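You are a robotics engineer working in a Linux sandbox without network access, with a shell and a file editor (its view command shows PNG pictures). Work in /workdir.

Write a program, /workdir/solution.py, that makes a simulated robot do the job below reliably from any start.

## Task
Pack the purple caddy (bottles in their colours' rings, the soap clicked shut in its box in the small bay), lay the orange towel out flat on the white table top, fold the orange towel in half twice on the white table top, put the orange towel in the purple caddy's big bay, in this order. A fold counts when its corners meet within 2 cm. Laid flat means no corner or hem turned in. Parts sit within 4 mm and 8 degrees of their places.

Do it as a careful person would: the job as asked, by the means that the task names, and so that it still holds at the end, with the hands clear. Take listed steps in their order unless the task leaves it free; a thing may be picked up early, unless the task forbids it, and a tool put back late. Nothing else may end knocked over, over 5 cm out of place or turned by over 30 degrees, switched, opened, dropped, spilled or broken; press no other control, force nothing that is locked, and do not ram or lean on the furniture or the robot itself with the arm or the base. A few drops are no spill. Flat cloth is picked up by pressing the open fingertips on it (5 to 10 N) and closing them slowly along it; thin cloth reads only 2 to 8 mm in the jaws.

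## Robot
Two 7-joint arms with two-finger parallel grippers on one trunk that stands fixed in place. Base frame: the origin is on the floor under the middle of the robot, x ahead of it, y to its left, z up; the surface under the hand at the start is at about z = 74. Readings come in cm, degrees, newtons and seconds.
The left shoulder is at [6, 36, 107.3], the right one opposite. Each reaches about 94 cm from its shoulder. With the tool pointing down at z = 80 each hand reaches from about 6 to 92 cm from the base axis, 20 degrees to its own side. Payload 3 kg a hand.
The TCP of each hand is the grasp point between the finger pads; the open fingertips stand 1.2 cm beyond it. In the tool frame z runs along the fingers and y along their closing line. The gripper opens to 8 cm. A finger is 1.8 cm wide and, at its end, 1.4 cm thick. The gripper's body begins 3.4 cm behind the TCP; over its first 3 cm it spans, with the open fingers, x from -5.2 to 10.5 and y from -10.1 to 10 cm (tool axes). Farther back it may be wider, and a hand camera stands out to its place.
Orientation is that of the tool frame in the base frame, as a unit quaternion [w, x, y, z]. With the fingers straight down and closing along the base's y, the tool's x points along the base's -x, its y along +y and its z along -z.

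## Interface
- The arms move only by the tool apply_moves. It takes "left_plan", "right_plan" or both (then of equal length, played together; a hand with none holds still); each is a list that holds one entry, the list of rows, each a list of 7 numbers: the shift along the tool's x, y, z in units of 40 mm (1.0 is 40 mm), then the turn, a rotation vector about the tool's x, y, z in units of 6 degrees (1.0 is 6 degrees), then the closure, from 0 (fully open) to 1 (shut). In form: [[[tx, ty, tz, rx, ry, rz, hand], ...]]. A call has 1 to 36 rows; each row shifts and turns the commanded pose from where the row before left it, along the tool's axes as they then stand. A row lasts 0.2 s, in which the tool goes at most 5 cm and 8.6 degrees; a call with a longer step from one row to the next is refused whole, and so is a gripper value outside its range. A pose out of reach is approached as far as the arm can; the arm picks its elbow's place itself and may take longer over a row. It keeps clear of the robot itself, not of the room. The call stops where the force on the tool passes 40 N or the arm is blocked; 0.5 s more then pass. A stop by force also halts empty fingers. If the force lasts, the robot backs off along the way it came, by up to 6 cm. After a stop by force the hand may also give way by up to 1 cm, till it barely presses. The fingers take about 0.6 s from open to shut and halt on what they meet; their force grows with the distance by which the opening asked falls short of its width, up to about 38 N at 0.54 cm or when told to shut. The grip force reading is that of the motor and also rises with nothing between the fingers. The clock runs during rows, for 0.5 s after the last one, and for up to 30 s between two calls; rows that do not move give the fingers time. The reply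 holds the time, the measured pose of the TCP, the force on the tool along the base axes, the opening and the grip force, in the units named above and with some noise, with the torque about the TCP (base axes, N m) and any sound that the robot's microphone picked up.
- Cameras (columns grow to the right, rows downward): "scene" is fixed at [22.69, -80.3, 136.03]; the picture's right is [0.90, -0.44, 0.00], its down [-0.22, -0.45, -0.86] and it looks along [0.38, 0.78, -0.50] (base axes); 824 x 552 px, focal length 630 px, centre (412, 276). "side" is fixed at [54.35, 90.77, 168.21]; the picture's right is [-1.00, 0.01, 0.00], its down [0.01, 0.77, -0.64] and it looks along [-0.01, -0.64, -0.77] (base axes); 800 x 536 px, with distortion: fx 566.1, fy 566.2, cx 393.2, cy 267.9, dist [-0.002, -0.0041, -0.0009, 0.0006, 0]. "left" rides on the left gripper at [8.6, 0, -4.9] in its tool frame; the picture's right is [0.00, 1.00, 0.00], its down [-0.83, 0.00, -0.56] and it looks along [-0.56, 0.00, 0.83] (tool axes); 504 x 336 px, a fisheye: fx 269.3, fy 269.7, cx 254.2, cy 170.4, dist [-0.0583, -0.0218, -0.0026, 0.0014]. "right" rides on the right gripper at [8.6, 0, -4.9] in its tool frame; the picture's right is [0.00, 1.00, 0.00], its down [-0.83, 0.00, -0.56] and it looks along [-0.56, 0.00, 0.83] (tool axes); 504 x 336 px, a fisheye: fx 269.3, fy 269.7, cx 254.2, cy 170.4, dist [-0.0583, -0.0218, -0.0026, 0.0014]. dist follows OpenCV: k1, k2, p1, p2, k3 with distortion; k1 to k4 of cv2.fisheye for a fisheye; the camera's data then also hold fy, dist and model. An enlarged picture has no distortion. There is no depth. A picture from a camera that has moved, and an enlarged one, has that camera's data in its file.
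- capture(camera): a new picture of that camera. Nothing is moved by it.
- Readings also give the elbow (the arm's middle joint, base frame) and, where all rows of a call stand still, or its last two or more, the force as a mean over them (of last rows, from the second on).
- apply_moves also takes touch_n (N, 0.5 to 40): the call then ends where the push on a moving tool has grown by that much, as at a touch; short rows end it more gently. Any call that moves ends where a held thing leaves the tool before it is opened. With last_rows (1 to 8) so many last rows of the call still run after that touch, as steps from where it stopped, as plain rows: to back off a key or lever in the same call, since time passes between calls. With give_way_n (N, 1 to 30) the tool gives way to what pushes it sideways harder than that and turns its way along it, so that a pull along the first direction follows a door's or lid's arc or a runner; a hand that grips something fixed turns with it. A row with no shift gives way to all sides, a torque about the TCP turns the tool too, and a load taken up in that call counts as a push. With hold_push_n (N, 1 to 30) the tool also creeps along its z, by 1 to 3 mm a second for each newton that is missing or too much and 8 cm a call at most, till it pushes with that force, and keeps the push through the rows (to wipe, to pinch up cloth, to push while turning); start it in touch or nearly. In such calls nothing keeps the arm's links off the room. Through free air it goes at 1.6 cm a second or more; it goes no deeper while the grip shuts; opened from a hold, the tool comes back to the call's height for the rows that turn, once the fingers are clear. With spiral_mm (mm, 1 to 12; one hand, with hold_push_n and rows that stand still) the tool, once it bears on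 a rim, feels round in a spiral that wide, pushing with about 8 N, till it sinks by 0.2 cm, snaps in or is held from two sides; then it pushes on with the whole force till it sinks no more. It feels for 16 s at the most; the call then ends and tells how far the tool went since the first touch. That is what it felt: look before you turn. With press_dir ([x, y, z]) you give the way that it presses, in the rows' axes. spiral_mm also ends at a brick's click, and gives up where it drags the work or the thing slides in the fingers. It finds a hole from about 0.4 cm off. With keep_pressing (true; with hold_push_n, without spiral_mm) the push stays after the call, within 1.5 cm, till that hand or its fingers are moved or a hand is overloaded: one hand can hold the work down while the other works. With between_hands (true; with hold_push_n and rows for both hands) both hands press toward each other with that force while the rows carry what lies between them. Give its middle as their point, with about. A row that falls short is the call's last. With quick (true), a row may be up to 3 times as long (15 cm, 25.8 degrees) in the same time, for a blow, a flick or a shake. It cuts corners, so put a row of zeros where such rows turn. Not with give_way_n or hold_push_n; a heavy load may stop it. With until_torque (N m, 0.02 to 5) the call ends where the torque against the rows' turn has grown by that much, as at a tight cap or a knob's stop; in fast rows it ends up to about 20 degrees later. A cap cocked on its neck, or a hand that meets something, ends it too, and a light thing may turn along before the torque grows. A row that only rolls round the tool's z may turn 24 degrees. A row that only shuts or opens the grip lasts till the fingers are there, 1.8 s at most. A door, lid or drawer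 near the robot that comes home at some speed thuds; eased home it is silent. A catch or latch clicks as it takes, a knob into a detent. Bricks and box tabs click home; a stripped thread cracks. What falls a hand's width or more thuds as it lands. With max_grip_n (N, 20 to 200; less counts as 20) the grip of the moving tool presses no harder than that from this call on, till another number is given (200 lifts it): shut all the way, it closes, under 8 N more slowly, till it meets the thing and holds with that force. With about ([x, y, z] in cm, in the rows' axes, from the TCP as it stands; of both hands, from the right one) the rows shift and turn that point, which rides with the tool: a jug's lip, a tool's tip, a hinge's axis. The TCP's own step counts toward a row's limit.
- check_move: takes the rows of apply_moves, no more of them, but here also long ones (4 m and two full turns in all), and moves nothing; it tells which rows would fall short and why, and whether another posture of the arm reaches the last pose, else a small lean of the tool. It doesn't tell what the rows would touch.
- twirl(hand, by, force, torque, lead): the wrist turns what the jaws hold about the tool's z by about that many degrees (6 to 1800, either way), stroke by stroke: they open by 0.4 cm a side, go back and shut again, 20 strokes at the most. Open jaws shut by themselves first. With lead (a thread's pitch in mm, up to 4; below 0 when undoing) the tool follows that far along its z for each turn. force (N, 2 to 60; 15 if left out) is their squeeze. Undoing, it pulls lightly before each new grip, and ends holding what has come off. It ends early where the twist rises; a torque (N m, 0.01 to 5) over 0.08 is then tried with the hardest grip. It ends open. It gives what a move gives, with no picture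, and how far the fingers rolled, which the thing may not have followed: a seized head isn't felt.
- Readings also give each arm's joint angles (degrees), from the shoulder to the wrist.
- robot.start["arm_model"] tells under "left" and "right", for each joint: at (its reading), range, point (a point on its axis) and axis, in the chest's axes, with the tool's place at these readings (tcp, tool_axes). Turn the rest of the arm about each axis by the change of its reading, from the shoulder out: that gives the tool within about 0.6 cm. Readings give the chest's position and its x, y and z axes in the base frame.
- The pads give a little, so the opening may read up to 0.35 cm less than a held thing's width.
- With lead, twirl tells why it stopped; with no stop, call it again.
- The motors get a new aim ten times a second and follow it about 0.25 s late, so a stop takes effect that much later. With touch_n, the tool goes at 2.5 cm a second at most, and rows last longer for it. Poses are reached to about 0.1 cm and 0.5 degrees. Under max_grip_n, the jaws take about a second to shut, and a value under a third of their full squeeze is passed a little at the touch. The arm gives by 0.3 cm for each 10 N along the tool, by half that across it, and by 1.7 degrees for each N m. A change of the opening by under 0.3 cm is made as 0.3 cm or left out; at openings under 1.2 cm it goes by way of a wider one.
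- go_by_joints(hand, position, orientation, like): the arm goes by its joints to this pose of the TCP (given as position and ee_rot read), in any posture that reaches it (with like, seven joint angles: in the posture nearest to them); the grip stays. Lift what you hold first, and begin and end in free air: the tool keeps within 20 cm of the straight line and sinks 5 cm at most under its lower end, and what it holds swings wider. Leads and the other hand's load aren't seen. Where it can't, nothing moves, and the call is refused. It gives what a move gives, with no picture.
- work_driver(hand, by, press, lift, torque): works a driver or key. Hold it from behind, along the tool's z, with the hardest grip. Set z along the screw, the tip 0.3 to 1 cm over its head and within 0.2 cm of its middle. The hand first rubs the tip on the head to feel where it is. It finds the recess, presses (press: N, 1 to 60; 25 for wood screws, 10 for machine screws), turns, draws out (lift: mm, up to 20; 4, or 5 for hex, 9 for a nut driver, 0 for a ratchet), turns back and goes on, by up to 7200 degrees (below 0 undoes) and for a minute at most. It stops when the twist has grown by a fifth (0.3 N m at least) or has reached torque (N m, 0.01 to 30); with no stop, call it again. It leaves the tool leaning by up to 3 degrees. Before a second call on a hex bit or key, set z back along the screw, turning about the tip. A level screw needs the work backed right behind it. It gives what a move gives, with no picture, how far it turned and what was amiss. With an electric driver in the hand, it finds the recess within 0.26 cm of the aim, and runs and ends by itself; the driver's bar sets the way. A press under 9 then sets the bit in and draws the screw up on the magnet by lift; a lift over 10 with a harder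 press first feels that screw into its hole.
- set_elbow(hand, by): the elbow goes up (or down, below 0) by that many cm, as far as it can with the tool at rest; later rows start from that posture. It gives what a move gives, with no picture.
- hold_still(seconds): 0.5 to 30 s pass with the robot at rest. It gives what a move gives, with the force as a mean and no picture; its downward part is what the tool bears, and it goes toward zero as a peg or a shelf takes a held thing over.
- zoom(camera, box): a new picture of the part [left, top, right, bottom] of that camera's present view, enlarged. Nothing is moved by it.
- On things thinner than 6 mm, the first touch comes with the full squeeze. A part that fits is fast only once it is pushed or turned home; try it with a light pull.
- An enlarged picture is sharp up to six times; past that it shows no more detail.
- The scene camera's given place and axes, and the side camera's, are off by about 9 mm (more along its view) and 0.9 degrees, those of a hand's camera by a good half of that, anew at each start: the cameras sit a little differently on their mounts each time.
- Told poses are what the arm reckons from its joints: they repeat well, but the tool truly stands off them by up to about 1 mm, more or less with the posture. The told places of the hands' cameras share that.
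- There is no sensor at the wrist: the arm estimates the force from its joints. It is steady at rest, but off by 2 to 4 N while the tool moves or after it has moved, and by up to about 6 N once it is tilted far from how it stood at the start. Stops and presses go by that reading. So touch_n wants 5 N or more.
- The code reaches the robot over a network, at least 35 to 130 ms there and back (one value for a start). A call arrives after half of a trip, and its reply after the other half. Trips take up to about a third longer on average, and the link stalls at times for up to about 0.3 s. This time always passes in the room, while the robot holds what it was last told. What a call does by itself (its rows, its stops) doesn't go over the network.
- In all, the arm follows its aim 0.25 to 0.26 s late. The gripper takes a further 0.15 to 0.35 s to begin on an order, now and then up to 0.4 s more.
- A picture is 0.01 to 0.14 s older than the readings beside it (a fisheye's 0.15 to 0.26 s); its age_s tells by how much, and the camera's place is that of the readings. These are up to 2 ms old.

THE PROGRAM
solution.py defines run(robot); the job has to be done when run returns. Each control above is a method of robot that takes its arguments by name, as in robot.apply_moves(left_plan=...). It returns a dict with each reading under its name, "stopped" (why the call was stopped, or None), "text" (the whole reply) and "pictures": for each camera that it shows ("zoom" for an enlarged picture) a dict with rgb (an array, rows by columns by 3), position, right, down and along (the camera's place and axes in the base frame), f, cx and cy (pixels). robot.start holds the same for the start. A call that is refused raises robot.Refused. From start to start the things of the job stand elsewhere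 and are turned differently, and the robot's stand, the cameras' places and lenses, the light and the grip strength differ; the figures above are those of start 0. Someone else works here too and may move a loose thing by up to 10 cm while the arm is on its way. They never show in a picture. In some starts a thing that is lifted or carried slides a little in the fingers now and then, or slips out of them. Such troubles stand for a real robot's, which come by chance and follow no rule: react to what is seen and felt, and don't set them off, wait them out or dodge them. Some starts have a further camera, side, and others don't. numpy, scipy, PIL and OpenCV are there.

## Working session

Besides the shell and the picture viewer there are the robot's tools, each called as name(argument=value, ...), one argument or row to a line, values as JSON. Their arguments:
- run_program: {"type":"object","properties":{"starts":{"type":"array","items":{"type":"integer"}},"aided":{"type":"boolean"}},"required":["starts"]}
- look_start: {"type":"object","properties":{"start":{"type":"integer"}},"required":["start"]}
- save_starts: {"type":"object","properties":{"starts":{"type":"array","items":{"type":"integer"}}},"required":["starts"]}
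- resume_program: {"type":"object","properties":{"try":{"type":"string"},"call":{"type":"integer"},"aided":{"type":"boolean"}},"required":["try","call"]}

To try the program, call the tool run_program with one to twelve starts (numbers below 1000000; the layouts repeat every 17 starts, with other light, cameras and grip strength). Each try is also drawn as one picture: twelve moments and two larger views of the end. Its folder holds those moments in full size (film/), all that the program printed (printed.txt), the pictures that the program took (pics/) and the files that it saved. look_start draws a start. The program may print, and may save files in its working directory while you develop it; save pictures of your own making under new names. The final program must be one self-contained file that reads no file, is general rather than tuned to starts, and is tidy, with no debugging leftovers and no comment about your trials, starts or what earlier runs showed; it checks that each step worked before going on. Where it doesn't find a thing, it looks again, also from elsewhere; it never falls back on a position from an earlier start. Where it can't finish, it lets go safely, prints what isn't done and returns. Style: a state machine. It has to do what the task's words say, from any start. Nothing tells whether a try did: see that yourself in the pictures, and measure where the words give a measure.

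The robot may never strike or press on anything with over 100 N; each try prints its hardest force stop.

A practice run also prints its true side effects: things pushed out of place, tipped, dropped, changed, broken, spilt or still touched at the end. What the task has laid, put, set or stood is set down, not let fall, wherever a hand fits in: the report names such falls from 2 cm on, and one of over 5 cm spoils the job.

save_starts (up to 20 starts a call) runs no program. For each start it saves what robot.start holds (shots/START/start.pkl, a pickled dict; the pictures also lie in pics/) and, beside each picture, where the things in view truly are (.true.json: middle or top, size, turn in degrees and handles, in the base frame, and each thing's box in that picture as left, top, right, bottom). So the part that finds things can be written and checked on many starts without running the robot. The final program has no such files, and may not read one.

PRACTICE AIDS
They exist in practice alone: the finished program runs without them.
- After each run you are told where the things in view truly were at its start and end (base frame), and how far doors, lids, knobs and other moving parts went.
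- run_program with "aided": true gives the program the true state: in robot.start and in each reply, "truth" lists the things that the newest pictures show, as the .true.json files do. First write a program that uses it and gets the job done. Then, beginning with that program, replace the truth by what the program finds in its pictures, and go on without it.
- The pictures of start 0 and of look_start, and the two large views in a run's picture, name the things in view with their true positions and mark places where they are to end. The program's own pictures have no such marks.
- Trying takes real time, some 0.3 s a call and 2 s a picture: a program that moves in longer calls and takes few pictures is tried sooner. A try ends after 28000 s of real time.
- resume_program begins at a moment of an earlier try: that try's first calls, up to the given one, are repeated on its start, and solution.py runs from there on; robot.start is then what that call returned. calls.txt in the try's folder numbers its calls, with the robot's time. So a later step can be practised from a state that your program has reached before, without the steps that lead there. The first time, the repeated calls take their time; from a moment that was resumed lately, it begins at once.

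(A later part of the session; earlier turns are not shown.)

resume_program(
  try="091_start10",
  call=343,
  aided=true,
)

```text
start 10: the program ran to its end; ended at 996 s after 130 calls; force stops 0; side effects: none; picture: runs/117_start10/film.png
truly, at the start (base frame, cm): soap box middle [36.3, 16.4, 75.8], turned 89.0 degrees; soap bar middle [48.9, 10.4, 75.7], turned -120.0 degrees; shampoo bottle middle [27.6, 19.6, 79.5], turned 165.0 degrees; rinse bottle middle [61.0, 9.2, 79.5], turned -73.0 degrees; soap box lid middle [33.1, 4.7, 75.3], turned -167.0 degrees; orange towel middle [50.8, -20.5, 76.6], its own corners [[43.9, -11.3, 74.8], [51.8, -19.5, 74.3], [60.9, -31.7, 74.3], [45.8, -13.0, 78.8]], 22% lying open; white table top top [58.5, -17.5, 74.0], turned -90.0 degrees; purple caddy's big bay top [51.4, -50.0, 74.5], turned -90.0 degrees; bath caddy middle [48.0, -50.0, 76.9], turned -90.0 degrees; floor fan vanes middle [58.8, 51.9, 99.0], turned to 0.0 degrees (shut 0.0, open 180.0)
truly, at the end (base frame, cm): soap box middle [31.7, -43.8, 76.3], turned -90.0 degrees; shampoo bottle middle [31.8, -51.7, 80.0], turned 156.0 degrees; rinse bottle middle [31.6, -58.2, 80.0], turned -152.0 degrees; soap box lid middle [31.7, -43.8, 78.9], turned 90.0 degrees; orange towel middle [52.6, -16.5, 75.0], its own corners [[53.7, -27.6, 74.3], [54.5, -32.3, 74.3], [38.4, 0.9, 74.7], [40.7, -4.9, 74.3]], 44% lying open; white table top top [58.5, -17.5, 74.0], turned -90.0 degrees; purple caddy's big bay top [51.5, -50.0, 74.5], turned -90.0 degrees; bath caddy middle [48.1, -50.0, 76.9], turned -90.0 degrees; floor fan vanes middle [58.8, 51.9, 99.0], turned to 0.0 degrees (shut 0.0, open 180.0)
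truly, parts that move: floor fan vanes turns from 0 (shut) to 180 (open) degrees: 0 at the start, 0 to 0 on the way, 0 at the end
The job is done.
Not done: laying the towel flat, folding it twice, putting it in the big bay.
```

```bash
cd /workdir && ls && wc -l dev/*.py && cat build.sh && tail -n 40 runs/117_*/log.txt
```

```text
__pycache__
bay.py
build.sh
cy.sh
dev
dev_v1
dev_v2
dev_v3
dev_v4
f2.py
fails.sh
fq.py
lib.py
mont.py
pics
runs
shots
solution.py
sp.sh
st.py
start0
summ.py
sw.sh
tips.py
tl.sh
tm.py
tz.py
variants.json
    53 dev/base0.py
   149 dev/cloth.py
   294 dev/core.py
    51 dev/dbg.py
   173 dev/hands.py
   206 dev/job.py
   184 dev/packing.py
   146 dev/plan.py
   182 dev/survey.py
   275 dev/things.py
   575 dev/towel.py
   148 dev/view.py
   111 dev/view_old.py
   131 dev/world.py
    21 dev/x_brush.py
   100 dev/x_cloth.py
    37 dev/x_cycle.py
    25 dev/x_fold.py
    48 dev/x_fold2.py
    31 dev/x_fold_hem.py
    25 dev/x_fold_mid.py
    45 dev/x_iron.py
    30 dev/x_lay.py
    60 dev/x_pack.py
    46 dev/x_run.py
    29 dev/x_run2.py
    11 dev/x_run3.py
    28 dev/x_run4.py
    11 dev/x_run5.py
    62 dev/x_scoop.py
    28 dev/x_setup.py
    21 dev/x_slide.py
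    41 dev/x_stow.py
    24 dev/x_stow2.py
  3401 total
#!/bin/bash
# usage: build.sh part...   (development build with logging)
cd /workdir; f=""; for p in "$@"; do f="$f dev/$p.py"; done
cat $f > solution.py && python3 -m py_compile solution.py && wc -l solution.py
[  37] pinched 720.2 r [53.46, -21.86, 76.09] F[1.5, -0.1, 5.0] w1.44 J[-19, 33, 31, 136, 36, 15, -28]  None
[  58]    hangs down to 11.6 0.51
[  76] over the bay 732.1 r [37.77, -48.99, 105.42] F[1.3, 0.4, -0.6] w1.25 J[7, -40, -27, 155, -20, 64, -95]  None
[ 100] in the bay 739.9 r [57.82, -48.92, 77.52] F[0.2, 0.7, 3.3] w1.25 J[11, 32, -22, 127, 28, 25, -124]  None
[ 101]    NOW down [[59.9, -54.3, 79.1], [57.9, -54.9, 80.7], [60.5, -52.7, 75.1], [60.2, -53.3, 78.0]] 80.9
[ 111] STATE CHECK_BAY 744.7
[ 119]   cloth 4 share 0.25 whole True sides [22.95, 13.89, 22.83, 13.89] gaps [0.43, 0.38, 0.28, 0.5] corners [[40.71, -55.77], [63.63, -54.61], [63.03, -40.74], [40.24, -41.88]] TRUE [0.27, 77.6, [[63.6, -54.6, 75.9], [63.3, -54.7, 76.5], [62.4, -53.9, 74.8], [63.8, -54.1, 75.3]]]
[ 119]    stowed [[-10.82, -5.44], [9.58, 8.76]] [20.4, 14.2] 0.25
[ 119]    TRUE stowed [[63.6, -54.6, 75.9], [63.3, -54.7, 76.5], [62.4, -53.9, 74.8], [63.8, -54.1, 75.3]] 0.27 77.6
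[ 119] STATE REGAIN_TOWEL 756.9
[ 122] STATE JUDGE_TOWEL 763.0
[ 127]   cloth 5 share 0.24 whole False sides [23.04, 14.76, 22.58, 9.57] gaps [0.0, 1.85, 0.98, 0.29] corners [[41.12, -52.59], [63.53, -57.94], [63.47, -43.18], [40.89, -43.02]] TRUE [0.27, 77.6, [[63.6, -54.6, 75.9], [63.3, -54.7, 76.5], [62.4, -53.9, 74.8], [63.8, -54.1, 75.3]]]
[ 128]   cloth 6 share 0.27 whole True sides [22.98, 15.09, 23.03, 15.04] gaps [0.41, 0.47, 1.1, 0.76] corners [[40.89, -56.93], [63.83, -55.54], [63.12, -40.47], [40.13, -41.91]] TRUE [0.27, 77.6, [[63.6, -54.6, 75.9], [63.3, -54.7, 76.5], [62.4, -53.9, 74.8], [63.8, -54.1, 75.3]]]
[ 128] STATE RETRIEVE 771.7
[ 135]   cloth 7 share 0.25 whole True sides [23.0, 13.89, 22.85, 13.86] gaps [0.39, 0.57, 0.29, 0.5] corners [[40.73, -55.73], [63.7, -54.61], [63.06, -40.74], [40.23, -41.87]] TRUE [0.27, 77.6, [[63.6, -54.6, 75.9], [63.3, -54.7, 76.5], [62.4, -53.9, 74.8], [63.8, -54.1, 75.3]]]
[ 146] pressed 795.0 r [52.57, -48.2, 77.16] F[1.7, 0.7, 5.9] w6.47 J[-14, 25, 0, 139, 0, 16, -15]  None
[ 160] pinched 799.3 r [52.74, -48.23, 77.52] F[0.9, 1.9, 7.5] w1.64 J[-14, 24, 0, 139, 0, 16, -15]  None
[ 231] set down 822.1 r [61.59, -30.15, 77.96] F[0.5, -0.1, 2.1] w1.52 J[16, 32, -9, 124, 10, 25, -126]  stopped in row 12 (right hand): the force on the tool changed by as much as was asked; the
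[ 250] STATE JUDGE_TOWEL 832.6
[ 256]   cloth 8 share 0.23 whole True sides [13.39, 23.13, 13.3, 22.38] gaps [2.25, 1.58, 0.54, 0.44] corners [[62.01, -45.84], [73.7, -39.33], [62.58, -19.05], [51.35, -26.16]] TRUE [0.2, 80.3, [[62.0, -18.1, 74.7], [61.6, -18.0, 75.3], [58.3, -21.9, 74.3], [62.4, -18.5, 74.3]]]
[ 258]   cloth 9 share 0.21 whole True sides [12.9, 21.5, 13.59, 20.15] gaps [2.4, 0.51, 0.42, 0.38] corners [[61.76, -41.8], [73.22, -35.88], [61.94, -17.57], [50.57, -25.03]] TRUE [0.2, 80.3, [[62.0, -18.1, 74.7], [61.6, -18.0, 75.3], [58.3, -21.9, 74.3], [62.4, -18.5, 74.3]]]
[ 258] STATE SPREAD 842.6
[ 258]    tips [[[50.72, -25.39], 0.28], [[72.72, -36.19], 0.3], [[62.12, -17.99], 0.3], [[59.52, -39.39], 0.31]] hem None
[ 270] pressed 857.0 r [54.56, -26.46, 76.49] F[-1.2, -0.7, 4.3] w6.47 J[19, 28, -6, 136, 10, 17, 17]  None
[ 311] pinched 873.0 r [54.56, -26.39, 76.74] F[1.2, 0.9, 1.7] w0.51 J[19, 27, -6, 136, 9, 17, 17]  None
[ 311]    grips {'left': False, 'right': True} [0.26]
[ 311] STATE SPREAD 873.0
[ 372]    trailing [[[48.52, -9.59], 0.26], [[58.92, -8.79], 0.4], [[63.52, -11.79], 0.35]] [33.18, 27.74, 22.61]
[ 393] pressed 908.8 l [50.92, -12.51, 76.08] F[0.2, 0.1, 7.1] w6.51 J[46, 46, 1, 99, -2, 35, -2]  None
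[ 407] pinched 914.8 l [50.82, -12.58, 76.31] F[0.6, -0.8, 3.0] w0.97 J[46, 46, 2, 99, -2, 35, -2]  None
[ 407]    grips {'left': False, 'right': True} [0.26]
[ 407] STATE SPREAD 914.8
[ 429] stretched 41.5 922.7 l [38.91, 17.24, 109.83] F[0.7, -4.4, 0.1] w0.86 J[34, -31, -4, 145, -2, 66, -58] r [38.95, -24.25, 109.87] F[-2.0, 5.8, 1.0] w0.47 J[32, -38, -11, 149, -8, 68, -64]  stopped in row 17 (left hand): the force on the tool changed by as much as was asked; the 
[ 435] STATE SPREAD 925.5
[ 478]    trailing [[[46.32, -9.79], 0.27], [[46.92, 6.81], 0.34]] [32.87, 19.06]
[ 495] pressed 956.4 r [47.75, -6.42, 76.4] F[1.7, -1.1, 2.2] w6.47 J[30, 29, 4, 133, -6, 18, -24]  None
[ 505] pinched 961.0 r [47.76, -6.48, 76.48] F[0.9, 2.1, 1.6] w0.78 J[30, 29, 4, 133, -6, 18, -24]  None
[ 505]    grips {'left': False, 'right': False} [0.28]
[ 505] STATE GIVE_UP 961.0
[ 558] set down 985.5 r [61.59, -30.12, 77.71] F[-0.3, 0.4, 2.9] w0.74 J[12, 32, -6, 123, 8, 25, -125]  stopped in row 12 (right hand): the force on the tool changed by as much as was asked; the
```

```bash
cd /workdir && cat dev/job.py && cat dev/dbg.py
```

```text
# -------------------------------------------------------- the state machine

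class State(Enum):
    """Each state has its method in Job, which does the step, checks it and returns the next state."""
    LOOK_ROUND = auto()
    PACK_BOTTLE = auto()
    PACK_SOAP = auto()
    PUT_LID_ON = auto()
    CLICK_LID = auto()
    PACK_BOX = auto()
    CHECK_CADDY = auto()
    REVIEW_TABLE = auto()
    JUDGE_TOWEL = auto()
    RETRIEVE = auto()
    SPREAD = auto()
    SMOOTH = auto()
    FOLD = auto()
    STOW = auto()
    CHECK_BAY = auto()
    REGAIN_TOWEL = auto()
    GIVE_UP = auto()
    LET_GO = auto()
    END = auto()


MOST_SETBACKS, MOST_STEPS = 20, 140
MOST_SETBACKS, MOST_STEPS = 14, 75  # DBG
BOX_TOLERANCES = (0.28, 0.35, 0.45)          # for the first setting down of the soap box, the second, and later ones


class Job:
    def __init__(self, robot):
        self.rig, self.world = Rig(robot), World()
        self.hands = Hands(self.rig, self.world)
        self.survey = Survey(self.rig, self.world, self.hands)
        self.packing = Packing(self.rig, self.world, self.hands)
        self.fingers = Fingers(self.rig, self.world, self.hands)
        self.spreading = Spreading(self.rig, self.world, self.fingers)
        self.folding = Folding(self.rig, self.world, self.fingers)
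        self.surveyed = self.clicked = self.packed = self.flat = self.stowed = False
        self.box_tries = self.smoothings = self.folds = self.misses = 0
        self.cloth = None             # the towel as it was last judged

    def run(self, state=State.LOOK_ROUND):
        steps = setbacks = 0
        while state is not State.END:
            if (steps > MOST_STEPS or setbacks > MOST_SETBACKS) and state is not State.LET_GO:
                state = State.GIVE_UP
            steps += 1
            log('STATE', state.name, self.rig.state['time_s'])  # DBG
            try:
                state = getattr(self, state.name.lower())()
            except Exception as setback:        # whatever it was, the hands must not be left as they are
                print(f"{state.name}: {setback}")
                st(self.rig, 'SETBACK ' + repr(setback))  # DBG
                if not isinstance(setback, Setback): log('SETBACK', __import__('traceback').format_exc())  # DBG
                setbacks += 1
                state = self.after_setback(state)
        self.report()

    def after_setback(self, state):
        if state in (State.GIVE_UP, State.LET_GO):
            return State.LET_GO if state is State.GIVE_UP else State.END
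        if not self.packed:
            return State.REVIEW_TABLE if self.surveyed else State.LOOK_ROUND
        return State.REGAIN_TOWEL

    def look_round(self):
        self.survey.first_look()
        self.surveyed = True
        return self.next_to_pack()

    def next_to_pack(self):
        loose = self.world.loose
        steps = ((State.PACK_BOTTLE, any(bottle.name in loose for bottle in BOTTLES)), (State.PACK_SOAP, SOAP.name in loose),
                 (State.PUT_LID_ON, LID.name in loose), (State.CLICK_LID, not self.clicked), (State.PACK_BOX, BOX.name in loose))
        return next((state for state, due in steps if due), State.CHECK_CADDY)

    def pack_bottle(self):
        self.packing.bottle(next(bottle for bottle in BOTTLES if bottle.name in self.world.loose))
        return self.next_to_pack()

    def pack_soap(self):
        self.packing.soap()
        return self.next_to_pack()

    def put_lid_on(self):
        self.packing.lid()
        return self.next_to_pack()

    def click_lid(self):
        self.packing.click()
        self.clicked = True
        return self.next_to_pack()

    def pack_box(self):
        self.packing.box()
        self.box_tries += 1
        return State.CHECK_CADDY

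    def check_caddy(self):
        tolerance = BOX_TOLERANCES[min(self.box_tries, len(BOX_TOLERANCES)) - 1]
        self.packing.check(self.survey.inspect_caddy(), tolerance)
        if self.world.loose:
            return self.next_to_pack()
        self.packed, self.world.towel = True, []
        log('PACKED')  # DBG
        _pickle.dump((self.rig.mounts, self.world.low, self.world.high, self.world.caddy.p, self.world.caddy.yaw, self.world.rings), open('world.pkl', 'wb'))  # DBG
        return State.JUDGE_TOWEL

    def review_table(self):
        for hand in HANDS:
            self.hands.let_go(hand)
        self.survey.review()
        return self.next_to_pack()

    def judge_towel(self):
        """Looks at how the towel lies, which is the check of the step before, and goes on from there."""
        cloth = self.cloth = self.fingers.overview(CLOTH_Z + 0.5 * self.folds)
        on_table = not self.folding.on_caddy(cloth)
        if on_table and self.folds == 2 and cloth.lies_as(TOWEL_WIDTH / 2, TOWEL_LENGTH / 2, [1.5, 3.5], [1.8, 1.6], 2.5):
            return State.STOW
        if on_table and self.folds == 1 and cloth.lies_as(TOWEL_WIDTH / 2, TOWEL_LENGTH, [1.5, 2.0], [0.4, 1.8], 2.5):
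            return State.FOLD
        self.folds = 0
        self.flat = (self.smoothings > 0 and cloth.share > 0.95
                     and cloth.lies_as(TOWEL_WIDTH, TOWEL_LENGTH, [1.2, 1.2], [2.0, 2.0], 1.3))
        if self.flat:
            return State.FOLD
        if cloth.share > 0.75 and cloth.lies_as(TOWEL_WIDTH, TOWEL_LENGTH, [8.0, 8.0], [3.0, 3.0], 3.0) and self.smoothings < 3:
            return State.SMOOTH
        self.smoothings = 0
        return State.SPREAD if on_table else State.RETRIEVE

    def retrieve(self):
        self.folding.retrieve()
        return State.JUDGE_TOWEL

    def spread(self):
        if self.fingers.holding:
            self.spreading.step()
        else:
            self.spreading.begin(self.cloth)
        self.misses = 0
        return State.SPREAD if self.fingers.holding else State.JUDGE_TOWEL

    def smooth(self):
        self.smoothings += 1
        self.spreading.smooth(self.cloth.sheet())
        return State.JUDGE_TOWEL

    def fold(self):
        if self.folds:
            self.folding.second(self.cloth)
        else:
            self.folding.first(self.cloth.sheet())
        self.folds += 1
        return State.JUDGE_TOWEL

    def stow(self):
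        self.folding.stow(self.cloth.sheet())
        return State.CHECK_BAY

    def check_bay(self):
        self.folding.check_stowed()
        self.stowed = True
        return State.END

    def regain_towel(self):
        """The spreading gets a second go with any grip that is left; a towel that was being folded or carried is set down."""
        fingers = self.fingers
        self.misses += 1
        fingers.forget_lost()
        if fingers.holding and self.flat:
            fingers.release(list(fingers.holding))
        elif fingers.holding and self.misses > 1:
            self.spreading.abandon()
        return State.SPREAD if fingers.holding else State.JUDGE_TOWEL

    def give_up(self):
        if self.packed:
            self.fingers.forget_lost()
        if self.fingers.holding:
            self.fingers.set_down()
        for hand in HANDS:
            self.hands.let_go(hand)
        return State.END

    def let_go(self):
        """What could not be brought to a better place is set down where the hands are."""
        full = self.fingers.holding + list(self.hands.loads)
        if full:
            self.fingers.release(full)
        return State.END

    def report(self):
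        steps = {"packing the caddy": self.packed, "laying the towel flat": self.flat,
                 "folding it twice": self.folds == 2, "putting it in the big bay": self.stowed}
        undone = [step for step, done in steps.items() if not done]
        print("Not done: " + ", ".join(undone) + "." if undone else "The job is done.")


def run(robot):
    Job(robot).run()

# ---- development helpers
import time as _time, pickle as _pickle
_T0 = _time.time()
def log(*a):
    print('[%4.0f]' % (_time.time() - _T0), *[_r(x) for x in a], flush=True, file=_LOG)
_LOG = open('log.txt', 'a') if __name__ != 'lib' else None
def _r(x):
    if isinstance(x, np.ndarray): return np.round(x, 2).tolist()
    if isinstance(x, (list, tuple)): return [_r(y) for y in x]
    return round(float(x), 2) if isinstance(x, (float, np.floating)) else x
def truth(rig, cam='scene'):
    r = rig.robot.capture(camera=cam)
    return {t['name']: t for t in r.get('truth', [])}
def st(rig, tag, hands=HANDS):
    log(tag, rig.state['time_s'], *[f"{h[0]} {rig.state[h+'_position']} F{rig.state[h+'_force']} w{rig.width(h)} J{np.round(rig.state[h+'_joint angles']).astype(int).tolist()}" for h in hands], rig.sounds, rig.state.get('stopped') and rig.state['stopped'][:90])
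_NAMES = {'red bottle': 'rinse bottle', 'green bottle': 'shampoo bottle', 'soap': 'soap bar', 'soap box': 'soap box', 'lid': 'soap box lid', 'caddy': 'bath caddy'}
def true_of(rig, name):
    return {t['name']: t for t in rig.state.get('truth') or []}.get(_NAMES.get(name, name))
def report(rig, thing, tag):
    t = thing and true_of(rig, thing.name)
    if not t: return
    c = thing.place(UP * t['size'][2] / 2)
    log('   error', thing.name, tag, c - t['centre'], 'yaw', 0. if thing.round else wrap(thing.yaw - t['yaw'] - 90 * (thing.name == 'caddy'), 180.), 'true tilt', t.get('tilt'), 'at', t['centre'])
_SHOWN = [0]
def show(rig, cloths, tag):
    t = true_of(rig, 'orange towel')
    ims = []
    for c in cloths:
        ch = c.chart
        im = (ch.rgb * 1.1).clip(0, 255).astype(np.uint8) // np.where(ch.seen, 1, 2).astype(np.uint8)[..., None]
        im = np.ascontiguousarray(im)
        cv2.drawContours(im, cv2.findContours(c.mask.astype(np.uint8), cv2.RETR_LIST, 1)[0], -1, (0, 0, 0), 1)
        px = lambda xy: tuple(int(v) for v in ((np.asarray(xy) - ch.low) / ch.cell)[::-1])
        for tip in c.tips(): cv2.line(im, px(tip.p), px(tip.p + 4 * tip.inward), (0, 0, 255), 2)
        for k, p in enumerate(t['own_corners'] if t else []):
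            cv2.circle(im, px(ch.cast(np.array([p], float))[0]), 5, [(255, 0, 0), (0, 200, 0), (0, 160, 255), (255, 0, 255)][k], 2)
        ims.append(im[::-1, ::-1])
    _SHOWN[0] += 1
    cv2.imwrite('t%02d_%s.png' % (_SHOWN[0], tag), np.hstack(ims)[..., ::-1])
    if tag == 'over':
        c = list(cloths)[0]; s = c.sheet()
        log('  cloth', _SHOWN[0], 'share', c.share, 'whole', c.whole, 'sides', s.sides, 'gaps', [c.gap(p) for p in s.corners], 'corners', s.corners,
            'TRUE', t and (t.get('lies_open'), t['top_z'], t['own_corners']))
def true_corners(rig, tag):
    t = true_of(rig, 'orange towel')
    if t: log('   TRUE', tag, t['own_corners'], t.get('lies_open'), t['top_z'])
def towel_now(rig, tag):
    if not rig.robot.start.get('truth'): return
    t = truth(rig).get('orange towel')
    if t: log('   NOW', tag, t['own_corners'], t['top_z'])
```

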